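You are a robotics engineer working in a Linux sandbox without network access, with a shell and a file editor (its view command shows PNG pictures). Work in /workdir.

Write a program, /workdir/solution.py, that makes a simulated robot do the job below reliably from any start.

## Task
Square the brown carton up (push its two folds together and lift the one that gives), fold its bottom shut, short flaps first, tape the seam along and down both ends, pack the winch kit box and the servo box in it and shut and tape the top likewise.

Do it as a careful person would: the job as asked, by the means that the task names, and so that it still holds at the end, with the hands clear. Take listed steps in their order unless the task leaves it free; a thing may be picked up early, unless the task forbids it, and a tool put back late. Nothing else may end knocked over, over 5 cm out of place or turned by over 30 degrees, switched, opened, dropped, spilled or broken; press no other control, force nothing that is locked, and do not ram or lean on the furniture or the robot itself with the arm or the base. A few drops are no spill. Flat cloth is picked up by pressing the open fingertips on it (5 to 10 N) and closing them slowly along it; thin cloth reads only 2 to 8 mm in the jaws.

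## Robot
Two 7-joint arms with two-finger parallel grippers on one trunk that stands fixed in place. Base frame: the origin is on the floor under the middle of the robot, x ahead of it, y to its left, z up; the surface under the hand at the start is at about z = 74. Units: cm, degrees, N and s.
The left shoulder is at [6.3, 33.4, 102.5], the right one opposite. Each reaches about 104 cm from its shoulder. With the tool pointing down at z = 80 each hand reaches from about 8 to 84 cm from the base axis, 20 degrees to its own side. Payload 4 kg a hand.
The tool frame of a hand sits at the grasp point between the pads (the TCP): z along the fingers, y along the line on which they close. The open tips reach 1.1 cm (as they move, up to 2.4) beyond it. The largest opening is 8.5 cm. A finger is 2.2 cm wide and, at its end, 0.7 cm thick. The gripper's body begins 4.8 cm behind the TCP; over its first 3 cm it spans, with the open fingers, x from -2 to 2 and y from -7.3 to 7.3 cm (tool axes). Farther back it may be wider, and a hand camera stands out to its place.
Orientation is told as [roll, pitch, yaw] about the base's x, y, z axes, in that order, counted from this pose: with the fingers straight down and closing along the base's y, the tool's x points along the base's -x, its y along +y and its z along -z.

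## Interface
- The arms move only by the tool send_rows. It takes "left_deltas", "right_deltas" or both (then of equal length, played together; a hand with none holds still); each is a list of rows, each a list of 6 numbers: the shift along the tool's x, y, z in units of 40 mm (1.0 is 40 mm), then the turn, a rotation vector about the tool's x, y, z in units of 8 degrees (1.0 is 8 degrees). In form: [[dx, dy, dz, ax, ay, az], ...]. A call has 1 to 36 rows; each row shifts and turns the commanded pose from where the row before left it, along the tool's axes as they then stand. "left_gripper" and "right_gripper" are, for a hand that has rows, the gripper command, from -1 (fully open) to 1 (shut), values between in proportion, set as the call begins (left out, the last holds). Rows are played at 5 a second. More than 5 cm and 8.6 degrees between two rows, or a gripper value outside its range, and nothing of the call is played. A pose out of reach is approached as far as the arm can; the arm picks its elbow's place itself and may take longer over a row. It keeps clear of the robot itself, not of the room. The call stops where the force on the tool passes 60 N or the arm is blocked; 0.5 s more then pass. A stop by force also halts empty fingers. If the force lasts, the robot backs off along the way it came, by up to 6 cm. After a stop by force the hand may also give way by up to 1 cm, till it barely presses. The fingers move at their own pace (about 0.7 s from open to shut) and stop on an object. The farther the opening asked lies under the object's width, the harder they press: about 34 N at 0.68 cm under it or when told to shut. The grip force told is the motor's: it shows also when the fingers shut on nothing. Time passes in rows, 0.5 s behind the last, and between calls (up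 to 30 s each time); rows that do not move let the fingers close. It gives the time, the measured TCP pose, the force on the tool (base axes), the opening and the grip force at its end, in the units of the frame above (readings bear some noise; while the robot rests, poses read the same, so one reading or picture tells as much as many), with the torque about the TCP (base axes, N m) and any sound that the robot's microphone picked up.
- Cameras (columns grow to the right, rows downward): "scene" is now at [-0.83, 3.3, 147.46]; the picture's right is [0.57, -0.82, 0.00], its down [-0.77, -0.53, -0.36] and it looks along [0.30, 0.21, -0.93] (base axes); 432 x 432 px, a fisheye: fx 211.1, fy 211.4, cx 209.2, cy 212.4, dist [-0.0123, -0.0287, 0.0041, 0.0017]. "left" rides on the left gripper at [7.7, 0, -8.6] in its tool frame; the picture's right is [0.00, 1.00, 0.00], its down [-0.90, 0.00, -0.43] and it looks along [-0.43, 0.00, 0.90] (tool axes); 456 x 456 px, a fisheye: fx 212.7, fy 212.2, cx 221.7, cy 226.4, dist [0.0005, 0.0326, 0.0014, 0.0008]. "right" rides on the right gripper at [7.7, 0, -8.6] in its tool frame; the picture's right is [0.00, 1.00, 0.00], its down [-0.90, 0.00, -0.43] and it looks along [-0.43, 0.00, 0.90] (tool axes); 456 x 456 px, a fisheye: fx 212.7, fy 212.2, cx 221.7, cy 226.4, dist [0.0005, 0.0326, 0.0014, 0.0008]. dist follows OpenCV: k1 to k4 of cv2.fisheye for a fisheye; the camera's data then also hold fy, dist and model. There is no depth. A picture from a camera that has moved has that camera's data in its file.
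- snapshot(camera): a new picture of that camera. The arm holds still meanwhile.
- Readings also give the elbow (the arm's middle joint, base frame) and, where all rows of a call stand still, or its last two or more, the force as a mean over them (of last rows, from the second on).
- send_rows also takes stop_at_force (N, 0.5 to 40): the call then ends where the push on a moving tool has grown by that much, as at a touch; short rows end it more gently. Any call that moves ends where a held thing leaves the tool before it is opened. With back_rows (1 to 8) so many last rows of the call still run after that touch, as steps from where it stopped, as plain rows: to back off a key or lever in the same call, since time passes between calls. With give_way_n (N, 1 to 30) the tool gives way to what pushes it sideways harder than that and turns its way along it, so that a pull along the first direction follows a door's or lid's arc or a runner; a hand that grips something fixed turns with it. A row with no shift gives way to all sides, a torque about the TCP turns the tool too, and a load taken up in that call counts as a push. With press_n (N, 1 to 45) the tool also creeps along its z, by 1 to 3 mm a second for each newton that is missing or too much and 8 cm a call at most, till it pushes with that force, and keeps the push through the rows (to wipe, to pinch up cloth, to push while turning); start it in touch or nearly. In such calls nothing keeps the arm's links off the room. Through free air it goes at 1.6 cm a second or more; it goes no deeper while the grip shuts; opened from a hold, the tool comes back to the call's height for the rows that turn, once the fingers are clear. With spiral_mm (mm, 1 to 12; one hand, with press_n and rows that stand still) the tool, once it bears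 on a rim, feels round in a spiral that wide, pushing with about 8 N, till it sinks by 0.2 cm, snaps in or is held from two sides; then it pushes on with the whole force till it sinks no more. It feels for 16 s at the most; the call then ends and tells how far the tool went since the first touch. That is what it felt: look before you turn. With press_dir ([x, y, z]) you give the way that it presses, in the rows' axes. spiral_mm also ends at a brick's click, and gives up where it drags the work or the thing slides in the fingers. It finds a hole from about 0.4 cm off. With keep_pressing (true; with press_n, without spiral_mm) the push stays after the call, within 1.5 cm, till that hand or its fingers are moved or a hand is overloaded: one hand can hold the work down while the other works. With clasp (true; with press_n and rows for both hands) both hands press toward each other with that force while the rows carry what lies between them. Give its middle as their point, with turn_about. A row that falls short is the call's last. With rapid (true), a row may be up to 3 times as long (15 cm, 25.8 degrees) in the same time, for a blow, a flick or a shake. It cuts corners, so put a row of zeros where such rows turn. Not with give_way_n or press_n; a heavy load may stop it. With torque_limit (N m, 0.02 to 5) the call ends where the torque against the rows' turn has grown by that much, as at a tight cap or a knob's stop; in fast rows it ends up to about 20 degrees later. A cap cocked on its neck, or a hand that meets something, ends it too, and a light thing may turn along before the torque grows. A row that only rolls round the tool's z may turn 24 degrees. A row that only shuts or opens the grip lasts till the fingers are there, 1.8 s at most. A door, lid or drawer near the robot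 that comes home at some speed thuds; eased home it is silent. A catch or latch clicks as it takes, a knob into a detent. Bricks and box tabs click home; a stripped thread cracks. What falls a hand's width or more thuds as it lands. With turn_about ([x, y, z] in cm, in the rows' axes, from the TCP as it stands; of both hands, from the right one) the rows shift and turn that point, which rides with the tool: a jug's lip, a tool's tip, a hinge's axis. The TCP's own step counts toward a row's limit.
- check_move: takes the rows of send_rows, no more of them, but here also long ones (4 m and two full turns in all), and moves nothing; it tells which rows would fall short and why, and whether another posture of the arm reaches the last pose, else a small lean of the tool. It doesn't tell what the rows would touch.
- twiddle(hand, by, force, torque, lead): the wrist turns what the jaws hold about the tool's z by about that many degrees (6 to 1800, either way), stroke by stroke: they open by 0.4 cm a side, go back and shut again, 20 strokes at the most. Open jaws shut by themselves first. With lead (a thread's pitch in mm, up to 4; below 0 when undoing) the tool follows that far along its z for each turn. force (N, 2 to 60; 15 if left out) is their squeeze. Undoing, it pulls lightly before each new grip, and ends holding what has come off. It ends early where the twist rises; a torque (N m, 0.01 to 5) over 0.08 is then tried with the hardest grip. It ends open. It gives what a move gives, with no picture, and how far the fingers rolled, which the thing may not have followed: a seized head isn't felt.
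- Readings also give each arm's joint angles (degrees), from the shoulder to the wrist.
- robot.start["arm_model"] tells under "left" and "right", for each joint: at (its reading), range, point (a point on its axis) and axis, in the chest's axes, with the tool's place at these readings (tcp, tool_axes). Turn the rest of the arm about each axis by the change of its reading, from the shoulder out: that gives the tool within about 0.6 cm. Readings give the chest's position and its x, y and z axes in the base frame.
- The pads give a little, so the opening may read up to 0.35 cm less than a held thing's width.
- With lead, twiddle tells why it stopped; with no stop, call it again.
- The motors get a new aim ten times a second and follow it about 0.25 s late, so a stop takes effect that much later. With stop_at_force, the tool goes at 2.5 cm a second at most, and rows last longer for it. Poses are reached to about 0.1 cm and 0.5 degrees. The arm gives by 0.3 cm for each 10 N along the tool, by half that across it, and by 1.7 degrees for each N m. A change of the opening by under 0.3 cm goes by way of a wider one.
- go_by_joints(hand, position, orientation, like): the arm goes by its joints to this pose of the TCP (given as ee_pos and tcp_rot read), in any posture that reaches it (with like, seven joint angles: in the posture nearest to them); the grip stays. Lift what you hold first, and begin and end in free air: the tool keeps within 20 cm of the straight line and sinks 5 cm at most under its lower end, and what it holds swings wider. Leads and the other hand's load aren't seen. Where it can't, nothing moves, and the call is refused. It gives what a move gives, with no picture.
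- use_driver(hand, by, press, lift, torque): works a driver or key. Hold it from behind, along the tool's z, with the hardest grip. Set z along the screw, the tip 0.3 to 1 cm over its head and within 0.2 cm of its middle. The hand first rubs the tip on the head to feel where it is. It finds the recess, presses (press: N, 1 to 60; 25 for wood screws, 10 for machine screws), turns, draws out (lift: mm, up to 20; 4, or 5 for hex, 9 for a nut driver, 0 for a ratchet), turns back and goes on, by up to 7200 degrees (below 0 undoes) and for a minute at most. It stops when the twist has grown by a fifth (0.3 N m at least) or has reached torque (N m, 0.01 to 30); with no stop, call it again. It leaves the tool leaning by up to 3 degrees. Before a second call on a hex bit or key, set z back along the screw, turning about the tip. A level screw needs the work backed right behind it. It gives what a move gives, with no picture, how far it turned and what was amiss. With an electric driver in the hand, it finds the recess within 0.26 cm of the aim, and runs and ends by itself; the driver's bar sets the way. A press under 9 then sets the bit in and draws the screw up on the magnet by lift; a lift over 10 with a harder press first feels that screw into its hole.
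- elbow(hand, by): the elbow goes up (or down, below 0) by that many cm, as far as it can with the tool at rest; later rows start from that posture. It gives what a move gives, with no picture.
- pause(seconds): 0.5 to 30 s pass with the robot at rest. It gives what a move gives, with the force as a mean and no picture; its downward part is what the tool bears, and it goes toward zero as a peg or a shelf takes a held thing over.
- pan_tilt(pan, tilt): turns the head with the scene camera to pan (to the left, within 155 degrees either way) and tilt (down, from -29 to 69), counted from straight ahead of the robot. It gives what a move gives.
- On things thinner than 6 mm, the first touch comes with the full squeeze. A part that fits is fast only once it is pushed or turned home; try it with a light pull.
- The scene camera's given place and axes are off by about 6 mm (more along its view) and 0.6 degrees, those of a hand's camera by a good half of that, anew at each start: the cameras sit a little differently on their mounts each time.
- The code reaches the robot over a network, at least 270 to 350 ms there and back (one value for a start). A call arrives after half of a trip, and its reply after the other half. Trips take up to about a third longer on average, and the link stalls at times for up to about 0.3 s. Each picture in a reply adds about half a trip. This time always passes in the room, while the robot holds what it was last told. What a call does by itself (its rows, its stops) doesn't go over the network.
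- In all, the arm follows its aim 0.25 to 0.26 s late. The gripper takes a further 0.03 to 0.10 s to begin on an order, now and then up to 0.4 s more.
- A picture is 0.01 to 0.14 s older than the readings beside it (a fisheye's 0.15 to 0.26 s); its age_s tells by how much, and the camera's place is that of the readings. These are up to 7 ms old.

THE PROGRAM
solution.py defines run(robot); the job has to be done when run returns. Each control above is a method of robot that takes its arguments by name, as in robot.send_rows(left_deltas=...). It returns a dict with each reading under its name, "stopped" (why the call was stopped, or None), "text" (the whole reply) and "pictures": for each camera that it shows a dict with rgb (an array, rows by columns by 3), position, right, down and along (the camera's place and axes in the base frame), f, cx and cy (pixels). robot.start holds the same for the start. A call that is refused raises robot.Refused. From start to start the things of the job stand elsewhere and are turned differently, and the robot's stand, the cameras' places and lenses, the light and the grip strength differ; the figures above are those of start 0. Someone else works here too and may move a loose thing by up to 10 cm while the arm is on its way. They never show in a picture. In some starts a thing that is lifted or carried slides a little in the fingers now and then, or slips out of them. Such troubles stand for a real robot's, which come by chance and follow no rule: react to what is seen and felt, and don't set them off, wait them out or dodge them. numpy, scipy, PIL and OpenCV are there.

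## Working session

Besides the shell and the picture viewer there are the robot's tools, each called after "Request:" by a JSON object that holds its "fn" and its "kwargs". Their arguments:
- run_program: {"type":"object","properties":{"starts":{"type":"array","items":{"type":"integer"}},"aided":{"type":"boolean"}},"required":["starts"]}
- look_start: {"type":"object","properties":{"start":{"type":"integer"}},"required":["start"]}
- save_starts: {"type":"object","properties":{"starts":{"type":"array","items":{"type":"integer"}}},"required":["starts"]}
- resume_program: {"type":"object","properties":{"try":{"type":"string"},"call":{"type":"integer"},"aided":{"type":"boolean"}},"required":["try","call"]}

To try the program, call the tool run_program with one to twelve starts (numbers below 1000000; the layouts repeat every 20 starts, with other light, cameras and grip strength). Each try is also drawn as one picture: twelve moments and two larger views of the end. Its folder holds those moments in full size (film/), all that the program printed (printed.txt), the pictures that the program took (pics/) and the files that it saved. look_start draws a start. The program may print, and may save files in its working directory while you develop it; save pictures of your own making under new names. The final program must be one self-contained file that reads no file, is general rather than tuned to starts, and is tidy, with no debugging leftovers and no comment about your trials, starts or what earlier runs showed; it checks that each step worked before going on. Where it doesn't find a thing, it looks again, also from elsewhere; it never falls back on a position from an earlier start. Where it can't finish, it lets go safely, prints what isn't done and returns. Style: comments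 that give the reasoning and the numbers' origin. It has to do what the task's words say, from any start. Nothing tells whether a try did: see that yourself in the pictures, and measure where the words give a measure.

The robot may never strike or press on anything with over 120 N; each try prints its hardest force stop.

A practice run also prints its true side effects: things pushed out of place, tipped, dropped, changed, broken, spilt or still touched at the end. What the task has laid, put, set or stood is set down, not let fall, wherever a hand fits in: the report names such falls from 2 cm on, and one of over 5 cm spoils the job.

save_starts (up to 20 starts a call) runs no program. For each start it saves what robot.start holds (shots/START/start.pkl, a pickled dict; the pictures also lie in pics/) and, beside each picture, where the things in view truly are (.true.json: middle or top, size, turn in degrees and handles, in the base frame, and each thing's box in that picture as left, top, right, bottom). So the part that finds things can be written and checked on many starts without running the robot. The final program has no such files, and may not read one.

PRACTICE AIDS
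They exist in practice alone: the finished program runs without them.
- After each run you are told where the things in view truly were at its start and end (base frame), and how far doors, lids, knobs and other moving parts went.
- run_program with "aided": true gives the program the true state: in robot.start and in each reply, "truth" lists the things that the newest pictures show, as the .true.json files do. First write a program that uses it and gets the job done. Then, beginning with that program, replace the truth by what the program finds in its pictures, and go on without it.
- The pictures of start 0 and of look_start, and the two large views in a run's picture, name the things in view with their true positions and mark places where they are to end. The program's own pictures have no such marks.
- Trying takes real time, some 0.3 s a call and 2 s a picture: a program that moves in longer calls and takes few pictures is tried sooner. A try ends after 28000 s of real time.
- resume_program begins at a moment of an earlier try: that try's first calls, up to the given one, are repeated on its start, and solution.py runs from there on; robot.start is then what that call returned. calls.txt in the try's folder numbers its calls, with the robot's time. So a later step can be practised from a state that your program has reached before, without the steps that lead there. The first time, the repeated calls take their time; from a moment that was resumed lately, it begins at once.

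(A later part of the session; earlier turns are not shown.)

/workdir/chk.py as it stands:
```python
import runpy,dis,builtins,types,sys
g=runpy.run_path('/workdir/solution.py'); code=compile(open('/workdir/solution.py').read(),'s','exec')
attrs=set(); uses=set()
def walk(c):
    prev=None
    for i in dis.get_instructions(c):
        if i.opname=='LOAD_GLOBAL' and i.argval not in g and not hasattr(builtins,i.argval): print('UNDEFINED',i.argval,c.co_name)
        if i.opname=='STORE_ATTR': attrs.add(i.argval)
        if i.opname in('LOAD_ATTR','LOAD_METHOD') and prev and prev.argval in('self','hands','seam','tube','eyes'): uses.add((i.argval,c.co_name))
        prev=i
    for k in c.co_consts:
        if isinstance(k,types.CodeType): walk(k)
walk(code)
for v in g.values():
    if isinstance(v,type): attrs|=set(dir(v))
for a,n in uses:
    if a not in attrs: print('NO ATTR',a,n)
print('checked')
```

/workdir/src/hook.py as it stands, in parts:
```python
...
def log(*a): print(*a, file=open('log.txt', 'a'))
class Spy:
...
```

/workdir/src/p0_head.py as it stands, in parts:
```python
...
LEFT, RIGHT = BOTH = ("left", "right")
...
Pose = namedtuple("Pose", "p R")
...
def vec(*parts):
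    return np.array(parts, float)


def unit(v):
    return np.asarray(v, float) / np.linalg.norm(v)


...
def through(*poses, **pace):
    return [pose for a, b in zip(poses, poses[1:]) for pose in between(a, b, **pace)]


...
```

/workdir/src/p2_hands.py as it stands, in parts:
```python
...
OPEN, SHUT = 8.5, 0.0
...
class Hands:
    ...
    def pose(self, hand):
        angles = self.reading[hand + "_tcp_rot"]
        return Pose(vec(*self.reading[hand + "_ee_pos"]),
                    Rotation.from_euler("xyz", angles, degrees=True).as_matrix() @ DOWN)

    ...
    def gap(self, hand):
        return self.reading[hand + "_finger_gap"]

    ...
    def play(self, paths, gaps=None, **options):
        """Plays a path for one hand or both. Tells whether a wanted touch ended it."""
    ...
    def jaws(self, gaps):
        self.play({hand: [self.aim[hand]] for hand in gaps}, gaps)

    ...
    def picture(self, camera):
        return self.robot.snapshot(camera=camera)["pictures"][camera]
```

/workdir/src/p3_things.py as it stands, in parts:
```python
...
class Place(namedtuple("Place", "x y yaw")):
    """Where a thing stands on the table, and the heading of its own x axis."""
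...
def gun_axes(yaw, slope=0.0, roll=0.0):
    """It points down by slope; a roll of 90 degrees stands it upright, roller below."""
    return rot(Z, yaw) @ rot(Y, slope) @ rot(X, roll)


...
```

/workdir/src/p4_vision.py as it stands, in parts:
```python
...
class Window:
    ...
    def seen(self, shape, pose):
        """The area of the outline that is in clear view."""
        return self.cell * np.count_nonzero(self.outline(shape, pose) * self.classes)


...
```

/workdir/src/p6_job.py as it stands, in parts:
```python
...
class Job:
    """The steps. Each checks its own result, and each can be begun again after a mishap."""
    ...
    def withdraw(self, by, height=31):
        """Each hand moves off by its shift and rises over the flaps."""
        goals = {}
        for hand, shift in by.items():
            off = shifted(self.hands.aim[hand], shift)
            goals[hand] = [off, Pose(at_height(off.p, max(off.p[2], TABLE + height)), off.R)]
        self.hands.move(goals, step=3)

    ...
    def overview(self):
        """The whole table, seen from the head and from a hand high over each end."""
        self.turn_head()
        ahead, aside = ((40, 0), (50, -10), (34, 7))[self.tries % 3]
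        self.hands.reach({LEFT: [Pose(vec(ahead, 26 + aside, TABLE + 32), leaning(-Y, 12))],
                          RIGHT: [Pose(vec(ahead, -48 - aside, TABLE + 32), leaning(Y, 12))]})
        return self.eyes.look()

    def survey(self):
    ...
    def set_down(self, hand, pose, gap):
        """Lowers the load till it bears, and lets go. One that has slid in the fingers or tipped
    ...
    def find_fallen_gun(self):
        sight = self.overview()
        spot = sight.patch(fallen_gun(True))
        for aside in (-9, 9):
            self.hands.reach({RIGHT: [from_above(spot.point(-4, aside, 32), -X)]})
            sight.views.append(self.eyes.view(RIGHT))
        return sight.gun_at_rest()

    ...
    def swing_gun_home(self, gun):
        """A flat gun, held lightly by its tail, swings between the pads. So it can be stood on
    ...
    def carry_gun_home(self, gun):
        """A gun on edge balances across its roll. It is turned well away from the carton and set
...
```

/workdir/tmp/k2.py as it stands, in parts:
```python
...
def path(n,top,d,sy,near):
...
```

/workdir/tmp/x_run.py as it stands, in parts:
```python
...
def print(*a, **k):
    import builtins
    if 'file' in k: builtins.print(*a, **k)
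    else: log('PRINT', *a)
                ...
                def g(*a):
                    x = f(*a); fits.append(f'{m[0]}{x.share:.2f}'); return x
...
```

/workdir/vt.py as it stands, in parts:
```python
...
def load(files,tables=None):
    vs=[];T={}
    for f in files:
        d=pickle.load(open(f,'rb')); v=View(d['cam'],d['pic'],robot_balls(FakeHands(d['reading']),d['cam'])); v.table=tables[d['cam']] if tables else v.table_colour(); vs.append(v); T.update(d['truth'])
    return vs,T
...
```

```bash
cd /workdir && awk '/^== 6 /,/^== 7 /' runs/073_start46/log.txt | sed -e 's/ q\[[^]]*\]//g' | cut -c1-210 | sed -n 1,215p | awk 'NR<8 || NR>48'
```

```text
== 6 tape the bottom call 141 t=311
  #142 317s send13  R[42.2,-55.0,93.5] F[-0.9,-0.2,0.4] g5.54 
  #143 look backB=45 backW=93 frontB=46 leftB=95 leftW=87 rightB=91 | bro [45.5, -21.4, 86.6] y7 t90 
  SEE#144 tape gun [0] 47.47,-53.25,0.0 f0.83 t0.1  TRUE backB=45 backW=93 frontB=46 leftB=95 leftW=87 rightB=91 | bro [45.5, -21.4, 86.6] y7 t90 | red [47.4, -53.1, 76.9] y0 t0 | win [52.7, 20.0, 76.2] y-173 t
  #145 319s send3  R[42.6,-54.9,84.4] F[0.4,0.1,0.0] g5.54 
  #146 look backB=45 backW=93 frontB=46 leftB=95 leftW=87 rightB=91 | bro [45.5, -21.4, 86.6] y7 t90 
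  SEE#147 tape gun [0] 47.25,-53.20,0.0 f0.83 t0.1  TRUE backB=45 backW=93 frontB=46 leftB=95 leftW=87 rightB=91 | bro [45.5, -21.4, 86.6] y7 t90 | red [47.4, -53.1, 76.9] y0 t0 | win [52.7, 20.0, 76.2] y-173 t
  #190 425s send2 press_n=5 R[22.2,-17.0,103.6] F[-0.7,0.4,-3.4] g2.2 
  #191 426s send2 press_n=5 R[23.8,-16.9,104.3] F[-3.1,-1.6,-2.9] g2.2 !! heard: snap
  #192 428s send7  R[21.2,-17.2,111.3] F[0.3,-0.3,-3.2] g2.2 
  #193 432s send12  R[33.0,-15.9,120.4] F[0.6,-0.4,-4.5] g2.2 
  #194 433s send12  L[44.0,-8.0,94.0] F[-1.5,0.1,0.7] g7.03 !! stopped in row 3 (left hand): the held thing left the tool; the commanded pose is now the measured one
  #195 436s send12  L[43.1,1.8,105.8] F[-0.5,1.0,-0.2] g7.03 
  #196 442s send24  L[45.0,10.1,107.9] F[-0.3,-0.7,-1.1] g7.03 
  #197 447s send20  R[48.8,-38.6,116.8] F[-0.1,-0.4,-3.3] g2.2 
  #198 450s send12  R[47.8,-38.6,89.6] F[-0.3,0.3,0.3] g0.0 !! heard: thud
PRINT Trouble: the load slipped out of the hand.
  #199 451s send3  L[45.0,10.1,108.0] F[-0.2,-0.2,-0.1] g7.03 !! stopped in row 1 (right hand): the held thing left the tool; the commanded pose is now the measured one
  #200 452s send3  L[45.0,12.6,110.9] F[0.4,-0.6,-0.3] g7.03 
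  #201 455s send7  R[47.8,-42.4,105.0] F[0.0,-1.4,-0.6] g0.0 
  #202 456s pan_  
  #203 459s send10  L[38.1,10.0,108.0] F[-0.4,-0.4,0.2] g7.03 R[37.8,-38.2,108.0] F[-0.4,0.3,-0.7] g0.0 
  #204 look backB=90 backW=90 frontB=90 leftB=95 leftW=90 rightB=91 | bro [46.0, -21.9, 86.6] y6 t90 
  SEE#206 carton [90] 45.02,-14.17,6.5 f0.69 f0.92 t0.4  TRUE backB=90 backW=90 frontB=90 leftB=95 leftW=90 | bro [46.0, -21.9, 86.6] y6 t90 | red [59.6, -39.1, 76.9] y-66 t0 | win [52.7, 20.0, 76.2] y-173 t0 |
  #207 464s send4  L[49.8,16.0,106.0] F[-0.1,0.0,-0.2] g7.03 R[49.9,-37.9,106.0] F[0.6,0.8,-0.4] g0.0 
  #208 look backB=90 backW=90 frontB=90 leftB=95 leftW=90 | bro [46.0, -21.9, 86.6] y6 t90 
  #211 469s send13  R[58.2,-51.0,105.9] F[0.1,-1.2,-0.5] g0.0 
  #213 473s go_b0  R[58.0,-33.0,106.0] F[0.8,-0.1,-0.4] g0.0 
  #214 474s send1  R[57.9,-33.0,106.0] F[0.2,-0.8,0.6] g0.0 
  #216 501s go_b0  R[52.6,-28.3,91.0] F[0.5,0.3,-0.2] g0.0 
  #217 502s send1  R[52.6,-28.3,91.0] F[0.9,-0.5,-0.1] g5.55 
  #218 504s send3  R[52.6,-28.0,83.3] F[-1.5,-1.2,8.2] g5.55 
  #219 506s send12 stop_at_force=5 R[52.6,-28.0,83.4] F[-0.4,0.7,4.2] g5.55 !! stopped in row 2 (right hand): the force on the tool changed by as much as was asked; the commanded pose now lies on the row's line
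PRINT Trouble: a finger met the tape gun.
  #220 508s send3  L[50.0,17.0,109.8] F[-0.1,0.1,0.1] g7.03 
  #221 510s send8  R[52.6,-28.1,104.8] F[-0.6,0.1,0.2] g5.55 
  #222 512s pan_  
  #223 522s go_b0  R[51.0,-38.0,108.0] F[0.0,-0.3,0.1] g5.55 
  #224 524s send4  L[51.0,9.9,108.1] F[0.6,-0.3,0.0] g7.03 R[51.0,-38.0,108.0] F[1.1,1.2,0.4] g5.55 
  #225 look backB=90 backW=90 frontB=90 leftB=95 leftW=90 rightB=91 rightW=90 | bro [45.9, -21.5, 86.6] y6 t90 
  SEE#227 carton [90] 44.71,-13.99,6.1 f0.80 f0.94 t0.3  TRUE backB=90 backW=90 frontB=90 leftB=95 leftW=90 rightB=91 rightW=90 | bro [45.9, -21.5, 86.6] y6 t90 | red [59.6, -39.1, 76.9] y-66 t0 | win [52.7, 20
  #228 528s send8  L[34.0,33.1,105.8] F[-0.8,-0.3,1.1] g7.03 R[34.0,-55.1,105.9] F[0.4,0.4,0.7] g5.55 
  #229 look backW=90 frontB=90 leftB=95 leftW=90 | bro [45.9, -21.5, 86.6] y6 t90 
  #232 537s go_b0  R[49.5,-43.4,106.0] F[0.0,0.1,0.3] g5.55 
  #233 538s send1  R[49.6,-43.6,106.0] F[1.2,0.0,0.6] g5.55 
  #235 555s go_b0  R[49.5,-25.5,106.0] F[-0.4,0.5,-0.3] g5.55 
  #236 556s send1  R[49.5,-25.5,106.0] F[-0.3,-0.7,0.3] g5.55 
  #238 584s go_b0  R[52.6,-28.4,91.1] F[-1.1,0.6,-0.1] g5.55 
  #239 586s send1  R[52.5,-28.4,91.2] F[-0.5,1.2,0.6] g5.55 
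  #240 587s send3  R[52.7,-28.3,83.0] F[0.3,0.3,-0.3] g5.55 
  #241 590s send12 stop_at_force=5 R[52.6,-28.5,77.2] F[0.2,0.2,0.3] g5.55 
  #242 592s send1  R[52.6,-28.5,77.2] F[-0.5,0.4,0.0] g2.19 
  #243 600s send36  R[63.6,-54.4,108.0] F[-0.7,0.4,-4.0] g2.24 
  #244 604s send32  R[54.2,-54.9,100.8] F[0.5,0.0,-0.3] g1.75 !! stopped in row 18 (right hand): the held thing left the tool; the commanded pose is now the measured one
  #245 606s send1  R[54.2,-54.9,100.8] F[-0.2,-0.7,-0.4] g0.0 
PRINT Trouble: the load slipped out of the hand.
  #246 607s send3  L[34.1,33.9,109.9] F[0.5,1.2,-0.1] g7.03 
  #247 609s send3  R[52.4,-55.0,105.0] F[-0.4,0.4,0.1] g0.0 
  #248 610s pan_  
  #249 614s send15  L[45.0,10.1,107.9] F[-0.9,-0.6,0.0] g7.03 R[45.2,-38.1,108.0] F[-0.9,-0.1,0.0] g0.0 
  #250 look backB=90 backW=90 frontB=90 leftB=95 leftW=90 rightB=91 | bro [45.9, -21.5, 86.6] y6 t90 
  SEE#252 carton [90] 44.72,-13.97,6.6 f0.76 f0.94 t0.4  TRUE backB=90 backW=90 frontB=90 leftB=95 leftW=90 rightW=90 | bro [45.9, -21.5, 86.6] y6 t90 | red [51.8, -61.3, 76.9] y-42 t0 | win [52.7, 20.0, 76.2] 
  #253 618s send5  L[40.0,26.1,105.8] F[-0.1,0.0,0.4] g7.03 R[39.8,-48.0,105.8] F[0.3,0.4,-0.1] g0.0 
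  #254 look backB=90 backW=90 frontB=90 leftB=95 leftW=90 rightW=90 | bro [45.9, -21.5, 86.6] y6 t90 
  #257 623s send13  R[51.1,-72.4,106.2] F[-1.0,0.0,-0.6] g0.0 
  #259 626s go_b0  R[51.0,-54.5,106.0] F[-0.1,-1.1,-0.1] g0.0 
  #260 628s send1  R[51.0,-54.5,106.0] F[-0.5,-1.4,-0.4] g0.0 
  #262 644s send19  R[41.0,-54.4,90.8] F[0.8,-0.7,-0.1] g5.55 
  #263 645s send2  R[41.0,-54.3,82.7] F[0.2,-0.1,-0.2] g5.55 
  #264 648s send12 stop_at_force=5 R[40.8,-54.4,77.0] F[0.2,0.1,0.0] g5.55 
  #265 650s send1  R[40.8,-54.4,77.1] F[-1.1,0.0,-0.3] g2.18 
  #266 657s send36  R[59.4,-70.3,102.3] F[0.3,-1.1,0.3] g1.84 !! stopped in row 27 (right hand): the held thing left the tool; the commanded pose is now the measured one
  #267 658s send1  R[59.3,-70.3,102.2] F[0.2,-0.3,0.9] g0.0 
PRINT Trouble: the load slipped out of the hand.
  #268 659s send3  L[40.0,26.8,109.8] F[-0.5,0.2,-0.7] g7.03 
  #269 661s send3  R[58.3,-69.6,106.1] F[0.7,0.2,0.8] g0.0 
  #270 662s pan_  
  #271 666s send10  L[38.0,10.1,108.0] F[-0.9,-0.2,-0.1] g7.03 R[37.8,-37.9,108.2] F[-0.4,0.2,-1.1] g0.0 
  #272 look backB=90 backW=90 frontB=90 leftB=95 leftW=90 rightB=91 rightW=90 | bro [45.9, -21.5, 86.6] y6 t90 
  SEE#274 carton [90] 44.85,-13.93,6.5 f0.71 f0.92 t0.4  TRUE backB=90 backW=90 frontB=90 leftB=95 leftW=90 rightW=90 | bro [45.9, -21.5, 86.6] y6 t90 | win [52.7, 20.0, 76.2] y-173 t0 | ser [40.0, 17.8, 75.8] 
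  #275 670s send4  L[49.9,15.7,106.1] F[0.1,-0.4,-0.2] g7.03 R[50.0,-38.0,105.9] F[0.2,-0.5,0.6] g0.0 
  #276 look backB=90 backW=90 frontB=90 leftB=95 leftW=90 rightW=90 | bro [45.9, -21.5, 86.6] y6 t90 
  #279 675s send13  R[55.6,-63.0,106.0] F[1.0,0.1,0.4] g0.0 
  #281 678s send5  R[55.6,-45.2,106.2] F[-0.5,-0.2,-0.2] g0.0 
  #283 696s send16  R[58.7,-52.1,90.9] F[-0.3,0.7,-0.1] g5.51 
  #284 697s send2  R[58.5,-52.6,83.0] F[-0.5,-0.9,-0.1] g5.51 
  #285 701s send13 stop_at_force=5 R[58.4,-52.3,77.0] F[-0.4,0.7,0.2] g5.51 
  #286 703s send1  R[58.4,-52.3,77.0] F[-0.5,-0.2,-0.1] g2.18 
  #287 711s send36  R[69.0,-71.9,108.0] F[-0.1,-0.6,-3.4] g2.18 
  #288 713s send36  R[67.9,-68.6,108.7] F[0.5,0.3,0.1] g1.55 !! stopped in row 5 (right hand): the held thing left the tool; the commanded pose is now the measured one
  #289 714s send1  R[67.8,-68.6,108.7] F[0.7,-0.4,-0.7] g0.0 
PRINT Trouble: the load slipped out of the hand.
  #290 716s send3  L[49.8,16.5,109.9] F[-0.9,-0.3,-0.9] g7.03 
  #291 718s send3  R[66.0,-68.0,112.1] F[-0.4,-0.9,0.3] g0.0 
  #292 720s pan_  
  #293 723s send9  L[51.0,10.2,108.1] F[-0.3,0.1,0.5] g7.03 R[50.9,-38.1,107.9] F[-0.2,-0.7,-0.1] g0.0 
  #294 look backB=90 backW=90 frontB=90 leftB=95 leftW=90 rightB=91 rightW=90 | bro [45.9, -21.5, 86.6] y6 t90 
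  SEE#296 carton [90] 44.71,-14.03,6.4 f0.82 f0.94 t0.4  TRUE backB=90 backW=90 frontB=90 leftW=90 rightB=91 rightW=90 | bro [45.9, -21.5, 86.6] y6 t90 | red [53.6, -67.5, 78.9] y-23 t90 | win [52.7, 20.0, 76.2
  #297 727s send8  L[34.0,32.7,105.8] F[0.8,0.0,0.1] g7.03 R[34.0,-54.9,106.3] F[-0.3,-0.5,0.2] g0.0 
  #298 look backW=90 frontB=90 leftW=90 | bro [45.9, -21.5, 86.6] y6 t90 
  #301 733s send13  R[42.4,-74.1,105.8] F[-0.3,-0.1,-0.4] g0.0 
  #303 735s send5  R[42.6,-56.0,105.9] F[0.0,-0.2,-0.1] g0.0 
  #305 757s go_b0  R[57.1,-69.2,96.0] F[-0.1,0.3,0.2] g0.0 
  #306 759s send1  R[57.1,-69.2,96.1] F[0.7,0.0,0.1] g8.51 
  #307 760s send3  R[56.9,-69.3,88.0] F[0.2,-0.2,0.9] g8.51 
  #308 764s send12 stop_at_force=5 R[57.3,-69.2,82.1] F[-0.4,-0.4,-0.1] g8.51 
  #309 766s send1  R[57.4,-69.2,82.6] F[-0.4,0.7,6.3] g5.7 
  #310 772s send24  R[51.0,-50.9,89.4] F[0.5,0.8,-4.5] g5.7 
  #311 774s send6 stop_at_force=5 R[51.0,-50.8,86.5] F[0.4,0.4,-4.3] g5.7 
  #312 778s send14 stop_at_force=8 R[51.0,-50.8,82.3] F[0.4,-0.1,-3.7] g5.7 
  #313 780s send14 stop_at_force=3 R[51.1,-50.7,81.8] F[0.1,0.0,-3.1] g5.7 !! stopped in row 6 (right hand): the force on the tool changed by as much as was asked; the commanded pose now lies on the row's line,
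  #314 781s send1  R[51.1,-50.8,81.8] F[0.0,-1.0,-0.4] g8.52 
  #315 783s send6  R[51.0,-57.2,96.0] F[0.7,-0.8,-0.1] g8.52 
  #316 789s go_b0  R[34.0,-55.0,106.0] F[-0.1,-0.1,0.0] g8.52 
  #317 790s send1  L[34.0,33.0,106.0] F[0.2,0.7,0.3] g7.03 R[34.0,-55.0,106.0] F[-0.3,0.6,-0.1] g8.52 
  #318 look backW=90 frontB=90 leftB=95 leftW=90 | bro [45.9, -21.5, 86.6] y6 t90 
  #321 796s send13  R[46.4,-63.2,106.2] F[0.4,-0.7,-0.1] g8.52 
  #323 798s send5  R[46.5,-45.0,106.2] F[-0.3,-1.0,0.6] g8.52 
  #325 813s send13  L[51.0,9.8,108.2] F[-0.1,0.5,0.2] g7.03 R[51.0,-37.9,107.7] F[0.8,-0.3,0.4] g8.52 
  #326 look backB=90 backW=90 frontB=90 leftB=95 leftW=90 rightB=91 | bro [45.9, -21.5, 86.6] y6 t90 
  SEE#328 carton [90] 44.70,-13.98,6.2 f0.82 f0.94 t0.3  TRUE backB=90 backW=90 frontB=90 leftW=90 rightB=91 rightW=90 | bro [45.9, -21.5, 86.6] y6 t90 | red [46.7, -53.5, 76.9] y-13 t0 | win [52.7, 20.0, 76.2]
== 7 turn the carton over call 328 t=813
```

```bash
cd /workdir && cat tmp/inhand.py; cat src/x_break.py; python3 - <<'EOF'
import pickle,glob
for f in sorted(glob.glob('/workdir/runs/073_start46/v2[3-9]*.pkl'))[:40]:
    d=pickle.load(open(f,'rb')); g=d['truth'].get('red tape gun')
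    print(f[-22:], d['reading']['right_grip_force'], g and {k:v for k,v in g.items() if k not in('name','box')})
EOF
sed -n 240,246p runs/073_start46/calls.txt | cut -c1-300
```

```text
exec(open('/workdir/vt.py').read())
import re
for d in sorted(sum((glob.glob(f'/workdir/runs/{a}*') for a in sys.argv[1:]),[])):
    L=open(d+'/log.txt').read().split('\n')
    for i,l in enumerate(L):
        if l.startswith('  SWAP'):
            n=int(re.match(r'  #(\d+)',L[i-1])[1])+1
            f=glob.glob(f'{d}/v{n:03d}_*right.pkl')
            if not f: continue
            v=pickle.load(open(f[0],'rb')); H=FakeHands(v['reading']).pose(RIGHT); G=held_gun(H); t=v['truth'].get('red tape gun')
            if not t: continue
            o=G.p-G.R@ROLLER
            c=G.R.T@(np.array(t['centre'])-o)-vec(0,0,2.9); h=G.R.T@(np.array(t['handles'][0])-o)-vec(-9.3,-1.7,2.9)
            rl=c+(c-h)*14.1/9.3
            zs=[float(re.search(r'R\[[^,]*,[^,]*,([\d.]+)',x)[1]) for x in L[i:i+30] if 'press_n=8' in x]
            ct=v['truth'].get('brown carton'); pre=[x for x in L[:i] if 'SEE' in x and 'carton' in x][-1]
            m=re.search(r'bro (\[.*?\]) y([-\d]+)',pre)
            print(d[14:].replace('_start','_'),n,l.strip(),f'slid {(c[0]+h[0])/2:+.2f} roller y{rl[1]:+.1f} z{rl[2]:+.1f} topz',zs[1:2],zs[-1:], 'moved', ct and m and (np.round(np.array(ct['centre'])-eval(m[1]),1)[:2].tolist(), wrap(ct['yaw']-float(m[2]))))
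def run(robot):
    r=Spy(robot); r.verbose=False; h=Hands(r); way=Y; fold=vec(43.45,5.6,TABLE)
    def ang():
        h.picture('scene'); t=r.seen; return [t[k]['now'] for k in ('brown carton left wall','brown carton right wall') if k in t][:1], 180-t['brown carton back wall']['now'], t.get('brown carton',{}).get('centre')
    for ll,lz,rl,rz in ((7,.45,-2,.25),(7,.2,-2,.25),(4,.1,-2,.25),(7,.45,7,.87),(7,.2,7,.55),(7,.2,7,1.05),(7,.2,7,.87),(4,.1,7,.87),(4,.1,7,.7),(4,.1,-8,.3)):
        back=putting(fold+lz*Z,leaning(-way,ll),TIP_EDGE); push=putting(fold-way*38.5+rz*Z,leaning(way,rl),TIP_EDGE)
        h.move({LEFT:shifted(back,way+Z),RIGHT:shifted(push,Z-way)},step=1); h.move({LEFT:[shifted(back,way),back],RIGHT:push},step=.4); h.move({LEFT:back,RIGHT:push})
        e=lambda k:(h.pose(k).p+h.pose(k).R@TIP_EDGE)[2]-TABLE
        z0=(e(LEFT),e(RIGHT)); fz=h.force(LEFT)[2]
        h.shift({RIGHT:5*way},step=.3,stop_at_force=4); a0=ang()
        here=h.aim[RIGHT]; h.press(RIGHT,[here]*6,way,25); a1=ang()
        here=h.aim[RIGHT]; h.press(RIGHT,between(here,shifted(here,.25*Z),.06),way,25); a2=ang()
        log('T',(ll,lz,rl,rz),np.round(z0,2),fz,'|',round(a0[1],1),round(a1[1],1),round(a2[1],1),a2[2],np.round([e(LEFT),e(RIGHT)],2),h.force(LEFT),h.force(RIGHT))
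        h.shift({RIGHT:-2.5*way},step=.4)
        if a2[1]>6: break
rt46/v230_s06_left.pkl 0.0 {'centre': [59.6, -39.1, 76.9], 'size': [30.7, 12.5, 5.8], 'yaw': -66.0, 'tilt': 0, 'foot_top_z': [74.0, 79.8], 'handles': [[54.3, -31.3, 76.9]]}
t46/v231_s06_right.pkl 0.0 {'centre': [59.6, -39.1, 76.9], 'size': [30.7, 12.5, 5.8], 'yaw': -66.0, 'tilt': 0, 'foot_top_z': [74.0, 79.8], 'handles': [[54.3, -31.3, 76.9]]}
t46/v234_s06_right.pkl 0.1 {'centre': [59.6, -39.1, 76.9], 'size': [30.7, 12.5, 5.8], 'yaw': -66.0, 'tilt': 0, 'foot_top_z': [74.0, 79.8], 'handles': [[54.3, -31.3, 76.9]]}
t46/v237_s06_right.pkl 0.0 {'centre': [59.6, -39.1, 76.9], 'size': [30.7, 12.5, 5.8], 'yaw': -66.0, 'tilt': 0, 'foot_top_z': [74.0, 79.8], 'handles': [[54.3, -31.3, 76.9]]}
t46/v250_s06_scene.pkl 24.2 {'centre': [51.8, -61.3, 76.9], 'size': [30.7, 12.5, 5.8], 'yaw': -42.0, 'tilt': 0, 'foot_top_z': [74.0, 79.8], 'handles': [[43.7, -56.4, 76.9]]}
rt46/v251_s06_left.pkl 24.2 {'centre': [51.8, -61.3, 76.9], 'size': [30.7, 12.5, 5.8], 'yaw': -42.0, 'tilt': 0, 'foot_top_z': [74.0, 79.8], 'handles': [[43.7, -56.4, 76.9]]}
t46/v252_s06_right.pkl 24.2 {'centre': [51.8, -61.3, 76.9], 'size': [30.7, 12.5, 5.8], 'yaw': -42.0, 'tilt': 0, 'foot_top_z': [74.0, 79.8], 'handles': [[43.7, -56.4, 76.9]]}
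t46/v254_s06_scene.pkl 24.3 {'centre': [51.8, -61.3, 76.9], 'size': [30.7, 12.5, 5.8], 'yaw': -42.0, 'tilt': 0, 'foot_top_z': [74.0, 79.8], 'handles': [[43.7, -56.4, 76.9]]}
rt46/v255_s06_left.pkl 24.3 {'centre': [51.8, -61.3, 76.9], 'size': [30.7, 12.5, 5.8], 'yaw': -42.0, 'tilt': 0, 'foot_top_z': [74.0, 79.8], 'handles': [[43.7, -56.4, 76.9]]}
t46/v256_s06_right.pkl 24.3 {'centre': [51.8, -61.3, 76.9], 'size': [30.7, 12.5, 5.8], 'yaw': -42.0, 'tilt': 0, 'foot_top_z': [74.0, 79.8], 'handles': [[43.7, -56.4, 76.9]]}
t46/v258_s06_right.pkl 24.3 {'centre': [51.8, -61.3, 76.9], 'size': [30.7, 12.5, 5.8], 'yaw': -42.0, 'tilt': 0, 'foot_top_z': [74.0, 79.8], 'handles': [[43.7, -56.4, 76.9]]}
t46/v261_s06_right.pkl 24.0 {'centre': [51.8, -61.3, 76.9], 'size': [30.7, 12.5, 5.8], 'yaw': -42.0, 'tilt': 0, 'foot_top_z': [74.0, 79.8], 'handles': [[43.7, -56.4, 76.9]]}
t46/v272_s06_scene.pkl 24.2 None
rt46/v273_s06_left.pkl 24.2 None
t46/v274_s06_right.pkl 24.2 None
t46/v276_s06_scene.pkl 24.1 None
rt46/v277_s06_left.pkl 24.1 None
t46/v278_s06_right.pkl 24.1 None
t46/v280_s06_right.pkl 24.3 {'centre': [62.6, -64.4, 76.9], 'size': [30.7, 12.5, 5.8], 'yaw': -65.0, 'tilt': 180, 'foot_top_z': [73.9, 79.8], 'handles': [[60.2, -55.2, 76.9]]}
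t46/v282_s06_right.pkl 24.3 {'centre': [62.6, -64.4, 76.9], 'size': [30.7, 12.5, 5.8], 'yaw': -65.0, 'tilt': 180, 'foot_top_z': [73.9, 79.8], 'handles': [[60.2, -55.2, 76.9]]}
t46/v294_s06_scene.pkl 24.0 None
rt46/v295_s06_left.pkl 24.0 None
t46/v296_s06_right.pkl 24.0 {'centre': [53.6, -67.5, 78.9], 'size': [30.7, 12.5, 5.8], 'yaw': -23.0, 'tilt': 90, 'foot_top_z': [67.6, 90.3], 'handles': [[45.0, -63.9, 77.2]]}
t46/v298_s06_scene.pkl 24.4 {'centre': [53.6, -67.5, 78.9], 'size': [30.7, 12.5, 5.8], 'yaw': -23.0, 'tilt': 90, 'foot_top_z': [67.6, 90.3], 'handles': [[45.0, -63.9, 77.2]]}
rt46/v299_s06_left.pkl 24.4 {'centre': [53.6, -67.5, 78.9], 'size': [30.7, 12.5, 5.8], 'yaw': -23.0, 'tilt': 90, 'foot_top_z': [67.6, 90.3], 'handles': [[45.0, -63.9, 77.2]]}
240 587.0 s send_rows
241 590.2 s send_rows
242 592.2 s send_rows
243 600.3 s send_rows
244 604.5 s send_rows
245 605.7 s send_rows
246 607.2 s send_rows
```

```bash
cd /workdir && cat bd.sh && cat > src/x_swing.py <<'EOF'
def run(robot):
    r=Spy(robot); r.verbose=False
    job=Job(r); job.survey(); H=job.hands; home0=job.gun
    def truth():
        H.picture(RIGHT); t=r.seen.get('red tape gun')
        if not t: H.picture('scene'); t=r.seen.get('red tape gun')
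        return t
    def trace(tag):
        t=truth(); P=H.pose(RIGHT)
        if not t: log('   ',tag,'unseen'); return
        c,h=np.array(t['centre']),np.array(t['handles'][0])
        # x axis: the handle point is (-9.3,-1.7) from the centre
        u=unit(c-h); tail=h-3.5*u
        log('   ',tag,'P',np.round(P.p,1),'tail in tool',np.round(P.R.T@(tail-P.p),1),'u in tool',np.round(P.R.T@u,2),'slope',round(math.degrees(math.asin(-u[2]))),'tilt',t['tilt'],'F',H.reading['right_wrist_force'],'T',H.reading['right_ft_torque'],'gap',H.gap(RIGHT),'grip',H.reading['right_grip_force'])
    def take_home(path,gap):
        if mode=='hard': H.jaws({RIGHT:SHUT})
        H.loaded.add(RIGHT); trace('grasp')
        pts=through(H.aim[RIGHT],*path[:-1],step=2.5,turn=6)
        for i in range(0,len(pts),6):
            H.play({RIGHT:pts[i:i+6]}); trace(i)
        job.set_down(RIGHT,path[-1],gap); job.withdraw({RIGHT:-9*path[-1].R[:,2]},22)
    job.take_home=take_home
    homes=[Place(home0.x+6,home0.y+2,-55),home0]*3
    for k,mode in enumerate(['light','light','hard','hard']):
        try:
            job.overview(); H.picture(RIGHT); t=r.truth['red tape gun']
            log('SWING',k,mode,t['centre'],t['yaw'],t['tilt'])
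            job.gun_home=homes[k]
            if t['tilt'] in(0,180) or t['tilt']<3 or t['tilt']>177:
                R=gun_axes(t['yaw'],0,180 if t['tilt']>90 else 0); gun=Pose(np.array(t['centre'])-R@vec(0,0,2.9),R)
                job.swing_gun_home(gun)
            else:
                job.carry_gun_home(job.find_fallen_gun())
        except Trouble as e:
            log('TROUBLE',e); H.loaded.clear(); job.withdraw({RIGHT:3*Z})
    job.overview(); t=r.truth['red tape gun']; log('END',t['centre'],t['yaw'],t['tilt'])
EOF
./bd.sh src/x_swing.py
```

```text
#!/bin/bash
cd /workdir; cat src/p[0-9]*.py src/hook.py "$@" > solution.py && python3 chk.py
checked
```

Request:
{"fn": "run_program", "kwargs": {"starts": [46,49,54,70], "aided": true}}

```text
start 46: the program ran to its end; ended at 277 s after 93 calls; force stops 0; side effects: tape gun was pushed out of place; picture: runs/074_start46/film.png
truly, at the start (base frame, cm): brown carton middle [51.9, -14.1, 74.2], turned -110.0 degrees; winch kit box middle [40.1, 3.4, 76.2], turned -172.0 degrees; brown carton inside top [47.7, -12.6, 81.8], turned -110.0 degrees; servo box middle [41.7, 13.4, 75.8], turned 92.0 degrees; brown carton back top flap middle [55.1, -31.3, 75.1], turned to 0.0 degrees (shut 90.0, open 0.0); brown carton back wall middle [46.8, -28.2, 75.1], turned to 178.0 degrees (shut 90.0, open 0.0); brown carton back bottom flap middle [38.4, -25.2, 75.1], turned to 0.0 degrees (shut 90.0, open 0.0); brown carton front top flap middle [60.2, -17.2, 74.2], turned to 0.0 degrees (shut 90.0, open 0.0); red tape gun middle [47.4, -53.1, 76.9], turned 0.0 degrees; brown carton left top flap middle [61.1, -13.7, 74.8], turned to 0.0 degrees (shut 90.0, open 0.0); brown carton left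 wall middle [53.1, -10.8, 74.8], turned to 2.0 degrees (shut 90.0, open 0.0); carton leaflet middle [83.2, -34.8, 87.3], turned -97.0 degrees; brown carton front bottom flap middle [43.5, -11.1, 74.2], turned to 0.0 degrees (shut 90.0, open 0.0); brown carton left bottom flap middle [45.1, -8.0, 74.8], turned to 0.0 degrees (shut 90.0, open 0.0); teal club t-shirt middle [80.1, 18.2, 77.8]
truly, at the end (base frame, cm): winch kit box middle [40.1, 3.4, 76.2], turned -172.0 degrees; brown carton inside top [47.7, -12.5, 81.8], turned -109.0 degrees; servo box middle [41.7, 13.4, 75.8], turned 92.0 degrees; red tape gun middle [58.1, -51.5, 76.7], turned -37.0 degrees; brown carton back wall middle [46.9, -28.1, 75.1], turned to 178.0 degrees (shut 90.0, open 0.0); brown carton back top flap middle [55.2, -31.1, 75.1], turned to 0.0 degrees (shut 90.0, open 0.0); brown carton back bottom flap middle [38.5, -25.1, 75.1], turned to 0.0 degrees (shut 90.0, open 0.0)
truly, parts that move: brown carton back top flap turns from 90 (shut) to 0 (open) degrees: 0 at the start, 0 to 0 on the way, 0 at the end; brown carton back wall turns from 90 (shut) to 0 (open) degrees: 178 at the start, 178 to 178 on the way, 178 at the end; brown carton back bottom flap turns from 90 (shut) to 0 (open) degrees: 0 at the start, 0 to 0 on the way, 0 at the end; brown carton front top flap turns from 90 (shut) to 0 (open) degrees: 0 at the start, 0 to 0 on the way, 0 at the end; brown carton left top flap turns from 90 (shut) to 0 (open) degrees: 0 at the start, 0 to 0 on the way, 0 at the end; brown carton left wall turns from 90 (shut) to 0 (open) degrees: 2 at the start, 2 to 2 on the way, 2 at the end; brown carton front bottom flap turns from 90 (shut) to 0 (open) degrees: 0 at the start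, 0 to 0 on the way, 0 at the end; brown carton left bottom flap turns from 90 (shut) to 0 (open) degrees: 0 at the start, 0 to 0 on the way, 0 at the end

start 49: the program ran to its end; ended at 259 s after 111 calls; force stops 0; side effects: none; picture: runs/074_start49/film.png
truly, at the start (base frame, cm): brown carton middle [49.3, -5.7, 74.2], turned -89.0 degrees; winch kit box middle [34.0, 11.0, 76.2], turned -11.0 degrees; brown carton inside top [44.9, -5.7, 81.8], turned -89.0 degrees; servo box middle [42.3, 20.8, 75.8], turned 145.0 degrees; brown carton back wall middle [49.5, -20.7, 75.1], turned to 178.0 degrees (shut 90.0, open 0.0); brown carton back top flap middle [58.4, -20.5, 75.1], turned to 0.0 degrees (shut 90.0, open 0.0); brown carton back bottom flap middle [40.6, -20.8, 75.1], turned to 0.0 degrees (shut 90.0, open 0.0); brown carton front top flap middle [58.2, -5.6, 74.2], turned to 0.0 degrees (shut 90.0, open 0.0); brown carton left wall middle [49.3, -2.2, 74.8], turned to 2.0 degrees (shut 90.0, open 0.0); brown carton front bottom flap middle [40.4, -5.8, 74.2], turned to 0.0 degrees (shut 90.0, open 0.0); carton leaflet middle [78.7, -16.4, 87.3], turned -85.0 degrees; brown carton left top flap middle [57.8, -2.1, 74.8], turned to 0.0 degrees (shut 90.0, open 0.0); brown carton left bottom flap middle [40.8, -2.3, 74.8], turned to 0.0 degrees (shut 90.0, open 0.0); red tape gun middle [44.6, -47.5, 76.9], turned 24.0 degrees; teal club t-shirt middle [75.1, 28.1, 77.8]
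truly, at the end (base frame, cm): brown carton middle [49.3, -5.7, 74.2], turned -89.0 degrees; winch kit box middle [34.0, 11.0, 76.2], turned -11.0 degrees; brown carton inside top [44.9, -5.7, 81.8], turned -89.0 degrees; servo box middle [42.3, 20.8, 75.8], turned 145.0 degrees; red tape gun middle [66.1, -48.2, 76.7], turned -98.0 degrees; brown carton back bottom flap middle [40.6, -20.8, 75.1], turned to 0.0 degrees (shut 90.0, open 0.0); brown carton left bottom flap middle [40.8, -2.3, 74.8], turned to 0.0 degrees (shut 90.0, open 0.0); brown carton back wall middle [49.5, -20.7, 75.1], turned to 178.0 degrees (shut 90.0, open 0.0); brown carton left wall middle [49.3, -2.2, 74.8], turned to 2.0 degrees (shut 90.0, open 0.0); folded club t-shirt middle [44.0, -81.3, 77.1], turned -89.0 degrees
truly, parts that move: brown carton back wall turns from 90 (shut) to 0 (open) degrees: 178 at the start, 178 to 178 on the way, 178 at the end; brown carton back top flap turns from 90 (shut) to 0 (open) degrees: 0 at the start, 0 to 0 on the way, 0 at the end; brown carton back bottom flap turns from 90 (shut) to 0 (open) degrees: 0 at the start, 0 to 0 on the way, 0 at the end; brown carton front top flap turns from 90 (shut) to 0 (open) degrees: 0 at the start, 0 to 0 on the way, 0 at the end; brown carton left wall turns from 90 (shut) to 0 (open) degrees: 2 at the start, 2 to 2 on the way, 2 at the end; brown carton front bottom flap turns from 90 (shut) to 0 (open) degrees: 0 at the start, 0 to 0 on the way, 0 at the end; brown carton left top flap turns from 90 (shut) to 0 (open) degrees: 0 at the start, 0 to 0 on the way, 0 at the end; brown carton left bottom flap turns from 90 (shut) to 0 (open) degrees: 0 at the start, 0 to 0 on the way, 0 at the end

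start 54: the program ran to its end; ended at 313 s after 151 calls; force stops 0; side effects: none; picture: runs/074_start54/film.png
truly, at the start (base frame, cm): brown carton middle [43.9, -7.2, 74.2], turned -89.0 degrees; winch kit box middle [36.8, 18.1, 76.2], turned 114.0 degrees; brown carton inside top [39.4, -7.2, 81.8], turned -89.0 degrees; servo box middle [49.4, 14.4, 75.8], turned -34.0 degrees; brown carton back top flap middle [53.0, -22.0, 75.1], turned to 0.0 degrees (shut 90.0, open 0.0); carton leaflet middle [70.9, -12.9, 87.3], turned -84.0 degrees; brown carton back wall middle [44.1, -22.2, 75.1], turned to 178.0 degrees (shut 90.0, open 0.0); brown carton front top flap middle [52.8, -7.0, 74.2], turned to 0.0 degrees (shut 90.0, open 0.0); brown carton left top flap middle [52.3, -3.5, 74.8], turned to 0.0 degrees (shut 90.0, open 0.0); brown carton left wall middle [43.8, -3.7, 74.8], turned to 2.0 degrees (shut 90.0, open 0.0); brown carton back bottom flap middle [35.2, -22.3, 75.1], turned to 0.0 degrees (shut 90.0, open 0.0); brown carton front bottom flap middle [35.0, -7.3, 74.2], turned to 0.0 degrees (shut 90.0, open 0.0); brown carton left bottom flap middle [35.4, -3.8, 74.8], turned to 0.0 degrees (shut 90.0, open 0.0); red tape gun middle [46.9, -45.5, 76.9], turned 10.0 degrees; teal club t-shirt middle [75.1, 28.1, 77.8]
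truly, at the end (base frame, cm): brown carton middle [40.7, -5.4, 74.2], turned -106.0 degrees; winch kit box middle [36.8, 18.1, 76.2], turned 114.0 degrees; brown carton inside top [36.4, -4.2, 81.8], turned -106.0 degrees; servo box middle [49.4, 14.4, 75.8], turned -34.0 degrees; red tape gun middle [46.4, -45.5, 76.9], turned -7.0 degrees; brown carton back top flap middle [45.1, -22.3, 75.1], turned to -0.0 degrees (shut 90.0, open 0.0); brown carton left bottom flap middle [33.5, 0.3, 74.8], turned to 0.0 degrees (shut 90.0, open 0.0); brown carton back wall middle [36.6, -19.8, 75.1], turned to 178.0 degrees (shut 90.0, open 0.0); brown carton left wall middle [41.6, -2.0, 74.8], turned to 2.0 degrees (shut 90.0, open 0.0); brown carton front bottom flap middle [32.1, -3.0, 74.2], turned to 0.0 degrees (shut 90.0, open 0.0); folded club t-shirt middle [44.0, -81.3, 77.1], turned -89.0 degrees; brown carton left top flap middle [49.8, -4.4, 74.8], turned to 0.0 degrees (shut 90.0, open 0.0); brown carton back bottom flap middle [28.0, -17.4, 75.1], turned to 0.0 degrees (shut 90.0, open 0.0)
truly, parts that move: brown carton back top flap turns from 90 (shut) to 0 (open) degrees: 0 at the start, 0 to 0 on the way, -0 at the end; brown carton back wall turns from 90 (shut) to 0 (open) degrees: 178 at the start, 178 to 178 on the way, 178 at the end; brown carton front top flap turns from 90 (shut) to 0 (open) degrees: 0 at the start, 0 to 0 on the way, 0 at the end; brown carton left top flap turns from 90 (shut) to 0 (open) degrees: 0 at the start, 0 to 0 on the way, 0 at the end; brown carton left wall turns from 90 (shut) to 0 (open) degrees: 2 at the start, 2 to 2 on the way, 2 at the end; brown carton back bottom flap turns from 90 (shut) to 0 (open) degrees: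 0 at the start, 0 to 0 on the way, 0 at the end; brown carton front bottom flap turns from 90 (shut) to 0 (open) degrees: 0 at the start, 0 to 0 on the way, 0 at the end; brown carton left bottom flap turns from 90 (shut) to 0 (open) degrees: 0 at the start, 0 to 0 on the way, 0 at the end

start 70: the program ran to its end; ended at 237 s after 90 calls; force stops 0; side effects: none; picture: runs/074_start70/film.png
truly, at the start (base frame, cm): brown carton middle [35.5, -1.2, 74.2], turned -66.0 degrees; winch kit box middle [38.3, 20.2, 76.2], turned -20.0 degrees; brown carton inside top [31.4, -3.0, 81.8], turned -66.0 degrees; servo box middle [42.9, 33.4, 75.8], turned -145.0 degrees; carton leaflet middle [68.3, -6.6, 87.3], turned -76.0 degrees; brown carton back top flap middle [49.6, -11.4, 75.1], turned to 0.0 degrees (shut 90.0, open 0.0); brown carton back wall middle [41.5, -14.9, 75.1], turned to 178.0 degrees (shut 90.0, open 0.0); brown carton back bottom flap middle [33.3, -18.5, 75.1], turned to 0.0 degrees (shut 90.0, open 0.0); brown carton front top flap middle [43.6, 2.4, 74.2], turned to 0.0 degrees (shut 90.0, open 0.0); brown carton left top flap middle [41.9, 5.4, 74.8], turned to 0.0 degrees (shut 90.0, open 0.0); brown carton left wall middle [34.1, 2.1, 74.8], turned to 2.0 degrees (shut 90.0, open 0.0); teal club t-shirt middle [70.1, 33.2, 77.8]; brown carton front bottom flap middle [27.3, -4.7, 74.2], turned to 0.0 degrees (shut 90.0, open 0.0); red tape gun middle [43.5, -43.2, 76.9], turned -4.0 degrees; brown carton left bottom flap middle [26.3, -1.3, 74.8], turned to 0.0 degrees (shut 90.0, open 0.0)
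truly, at the end (base frame, cm): brown carton middle [36.6, -1.0, 74.2], turned -72.0 degrees; winch kit box middle [38.3, 20.2, 76.2], turned -20.0 degrees; brown carton inside top [32.4, -2.4, 81.8], turned -72.0 degrees; servo box middle [42.9, 33.4, 75.8], turned -145.0 degrees; red tape gun middle [63.4, -54.0, 77.0], turned -117.0 degrees; brown carton left top flap middle [43.6, 5.0, 74.8], turned to 0.2 degrees (shut 90.0, open 0.0); brown carton left wall middle [35.5, 2.3, 74.8], turned to 2.0 degrees (shut 90.0, open 0.0); brown carton front top flap middle [45.1, 1.8, 74.2], turned to -0.0 degrees (shut 90.0, open 0.0); folded club t-shirt middle [39.0, -77.0, 77.1], turned -91.0 degrees; teal club t-shirt middle [70.1, 33.2, 77.8]; folded club t-shirt middle [39.8, -76.8, 75.0], turned -94.0 degrees; brown carton left bottom flap middle [27.4, -0.3, 74.8], turned to 0.2 degrees (shut 90.0, open 0.0); brown carton back bottom flap middle [32.8, -18.0, 75.1], turned to 0.4 degrees (shut 90.0, open 0.0); teal club t-shirt middle [73.3, -56.6, 77.1]
truly, parts that move: brown carton back top flap turns from 90 (shut) to 0 (open) degrees: 0 at the start, 0 to 0.1 on the way, 0.1 at the end; brown carton back wall turns from 90 (shut) to 0 (open) degrees: 178 at the start, 178 to 178 on the way, 178 at the end; brown carton back bottom flap turns from 90 (shut) to 0 (open) degrees: 0 at the start, 0 to 0.5 on the way, 0.4 at the end; brown carton front top flap turns from 90 (shut) to 0 (open) degrees: 0 at the start, 0 to 0 on the way, -0 at the end; brown carton left top flap turns from 90 (shut) to 0 (open) degrees: 0 at the start, 0 to 0.2 on the way, 0.2 at the end; brown carton left wall turns from 90 (shut) to 0 (open) degrees: 2 at the start, 2 to 2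 on the way, 2 at the end; brown carton front bottom flap turns from 90 (shut) to 0 (open) degrees: 0 at the start, 0 to 0 on the way, 0 at the end; brown carton left bottom flap turns from 90 (shut) to 0 (open) degrees: 0 at the start, 0 to 0.2 on the way, 0.2 at the end
```

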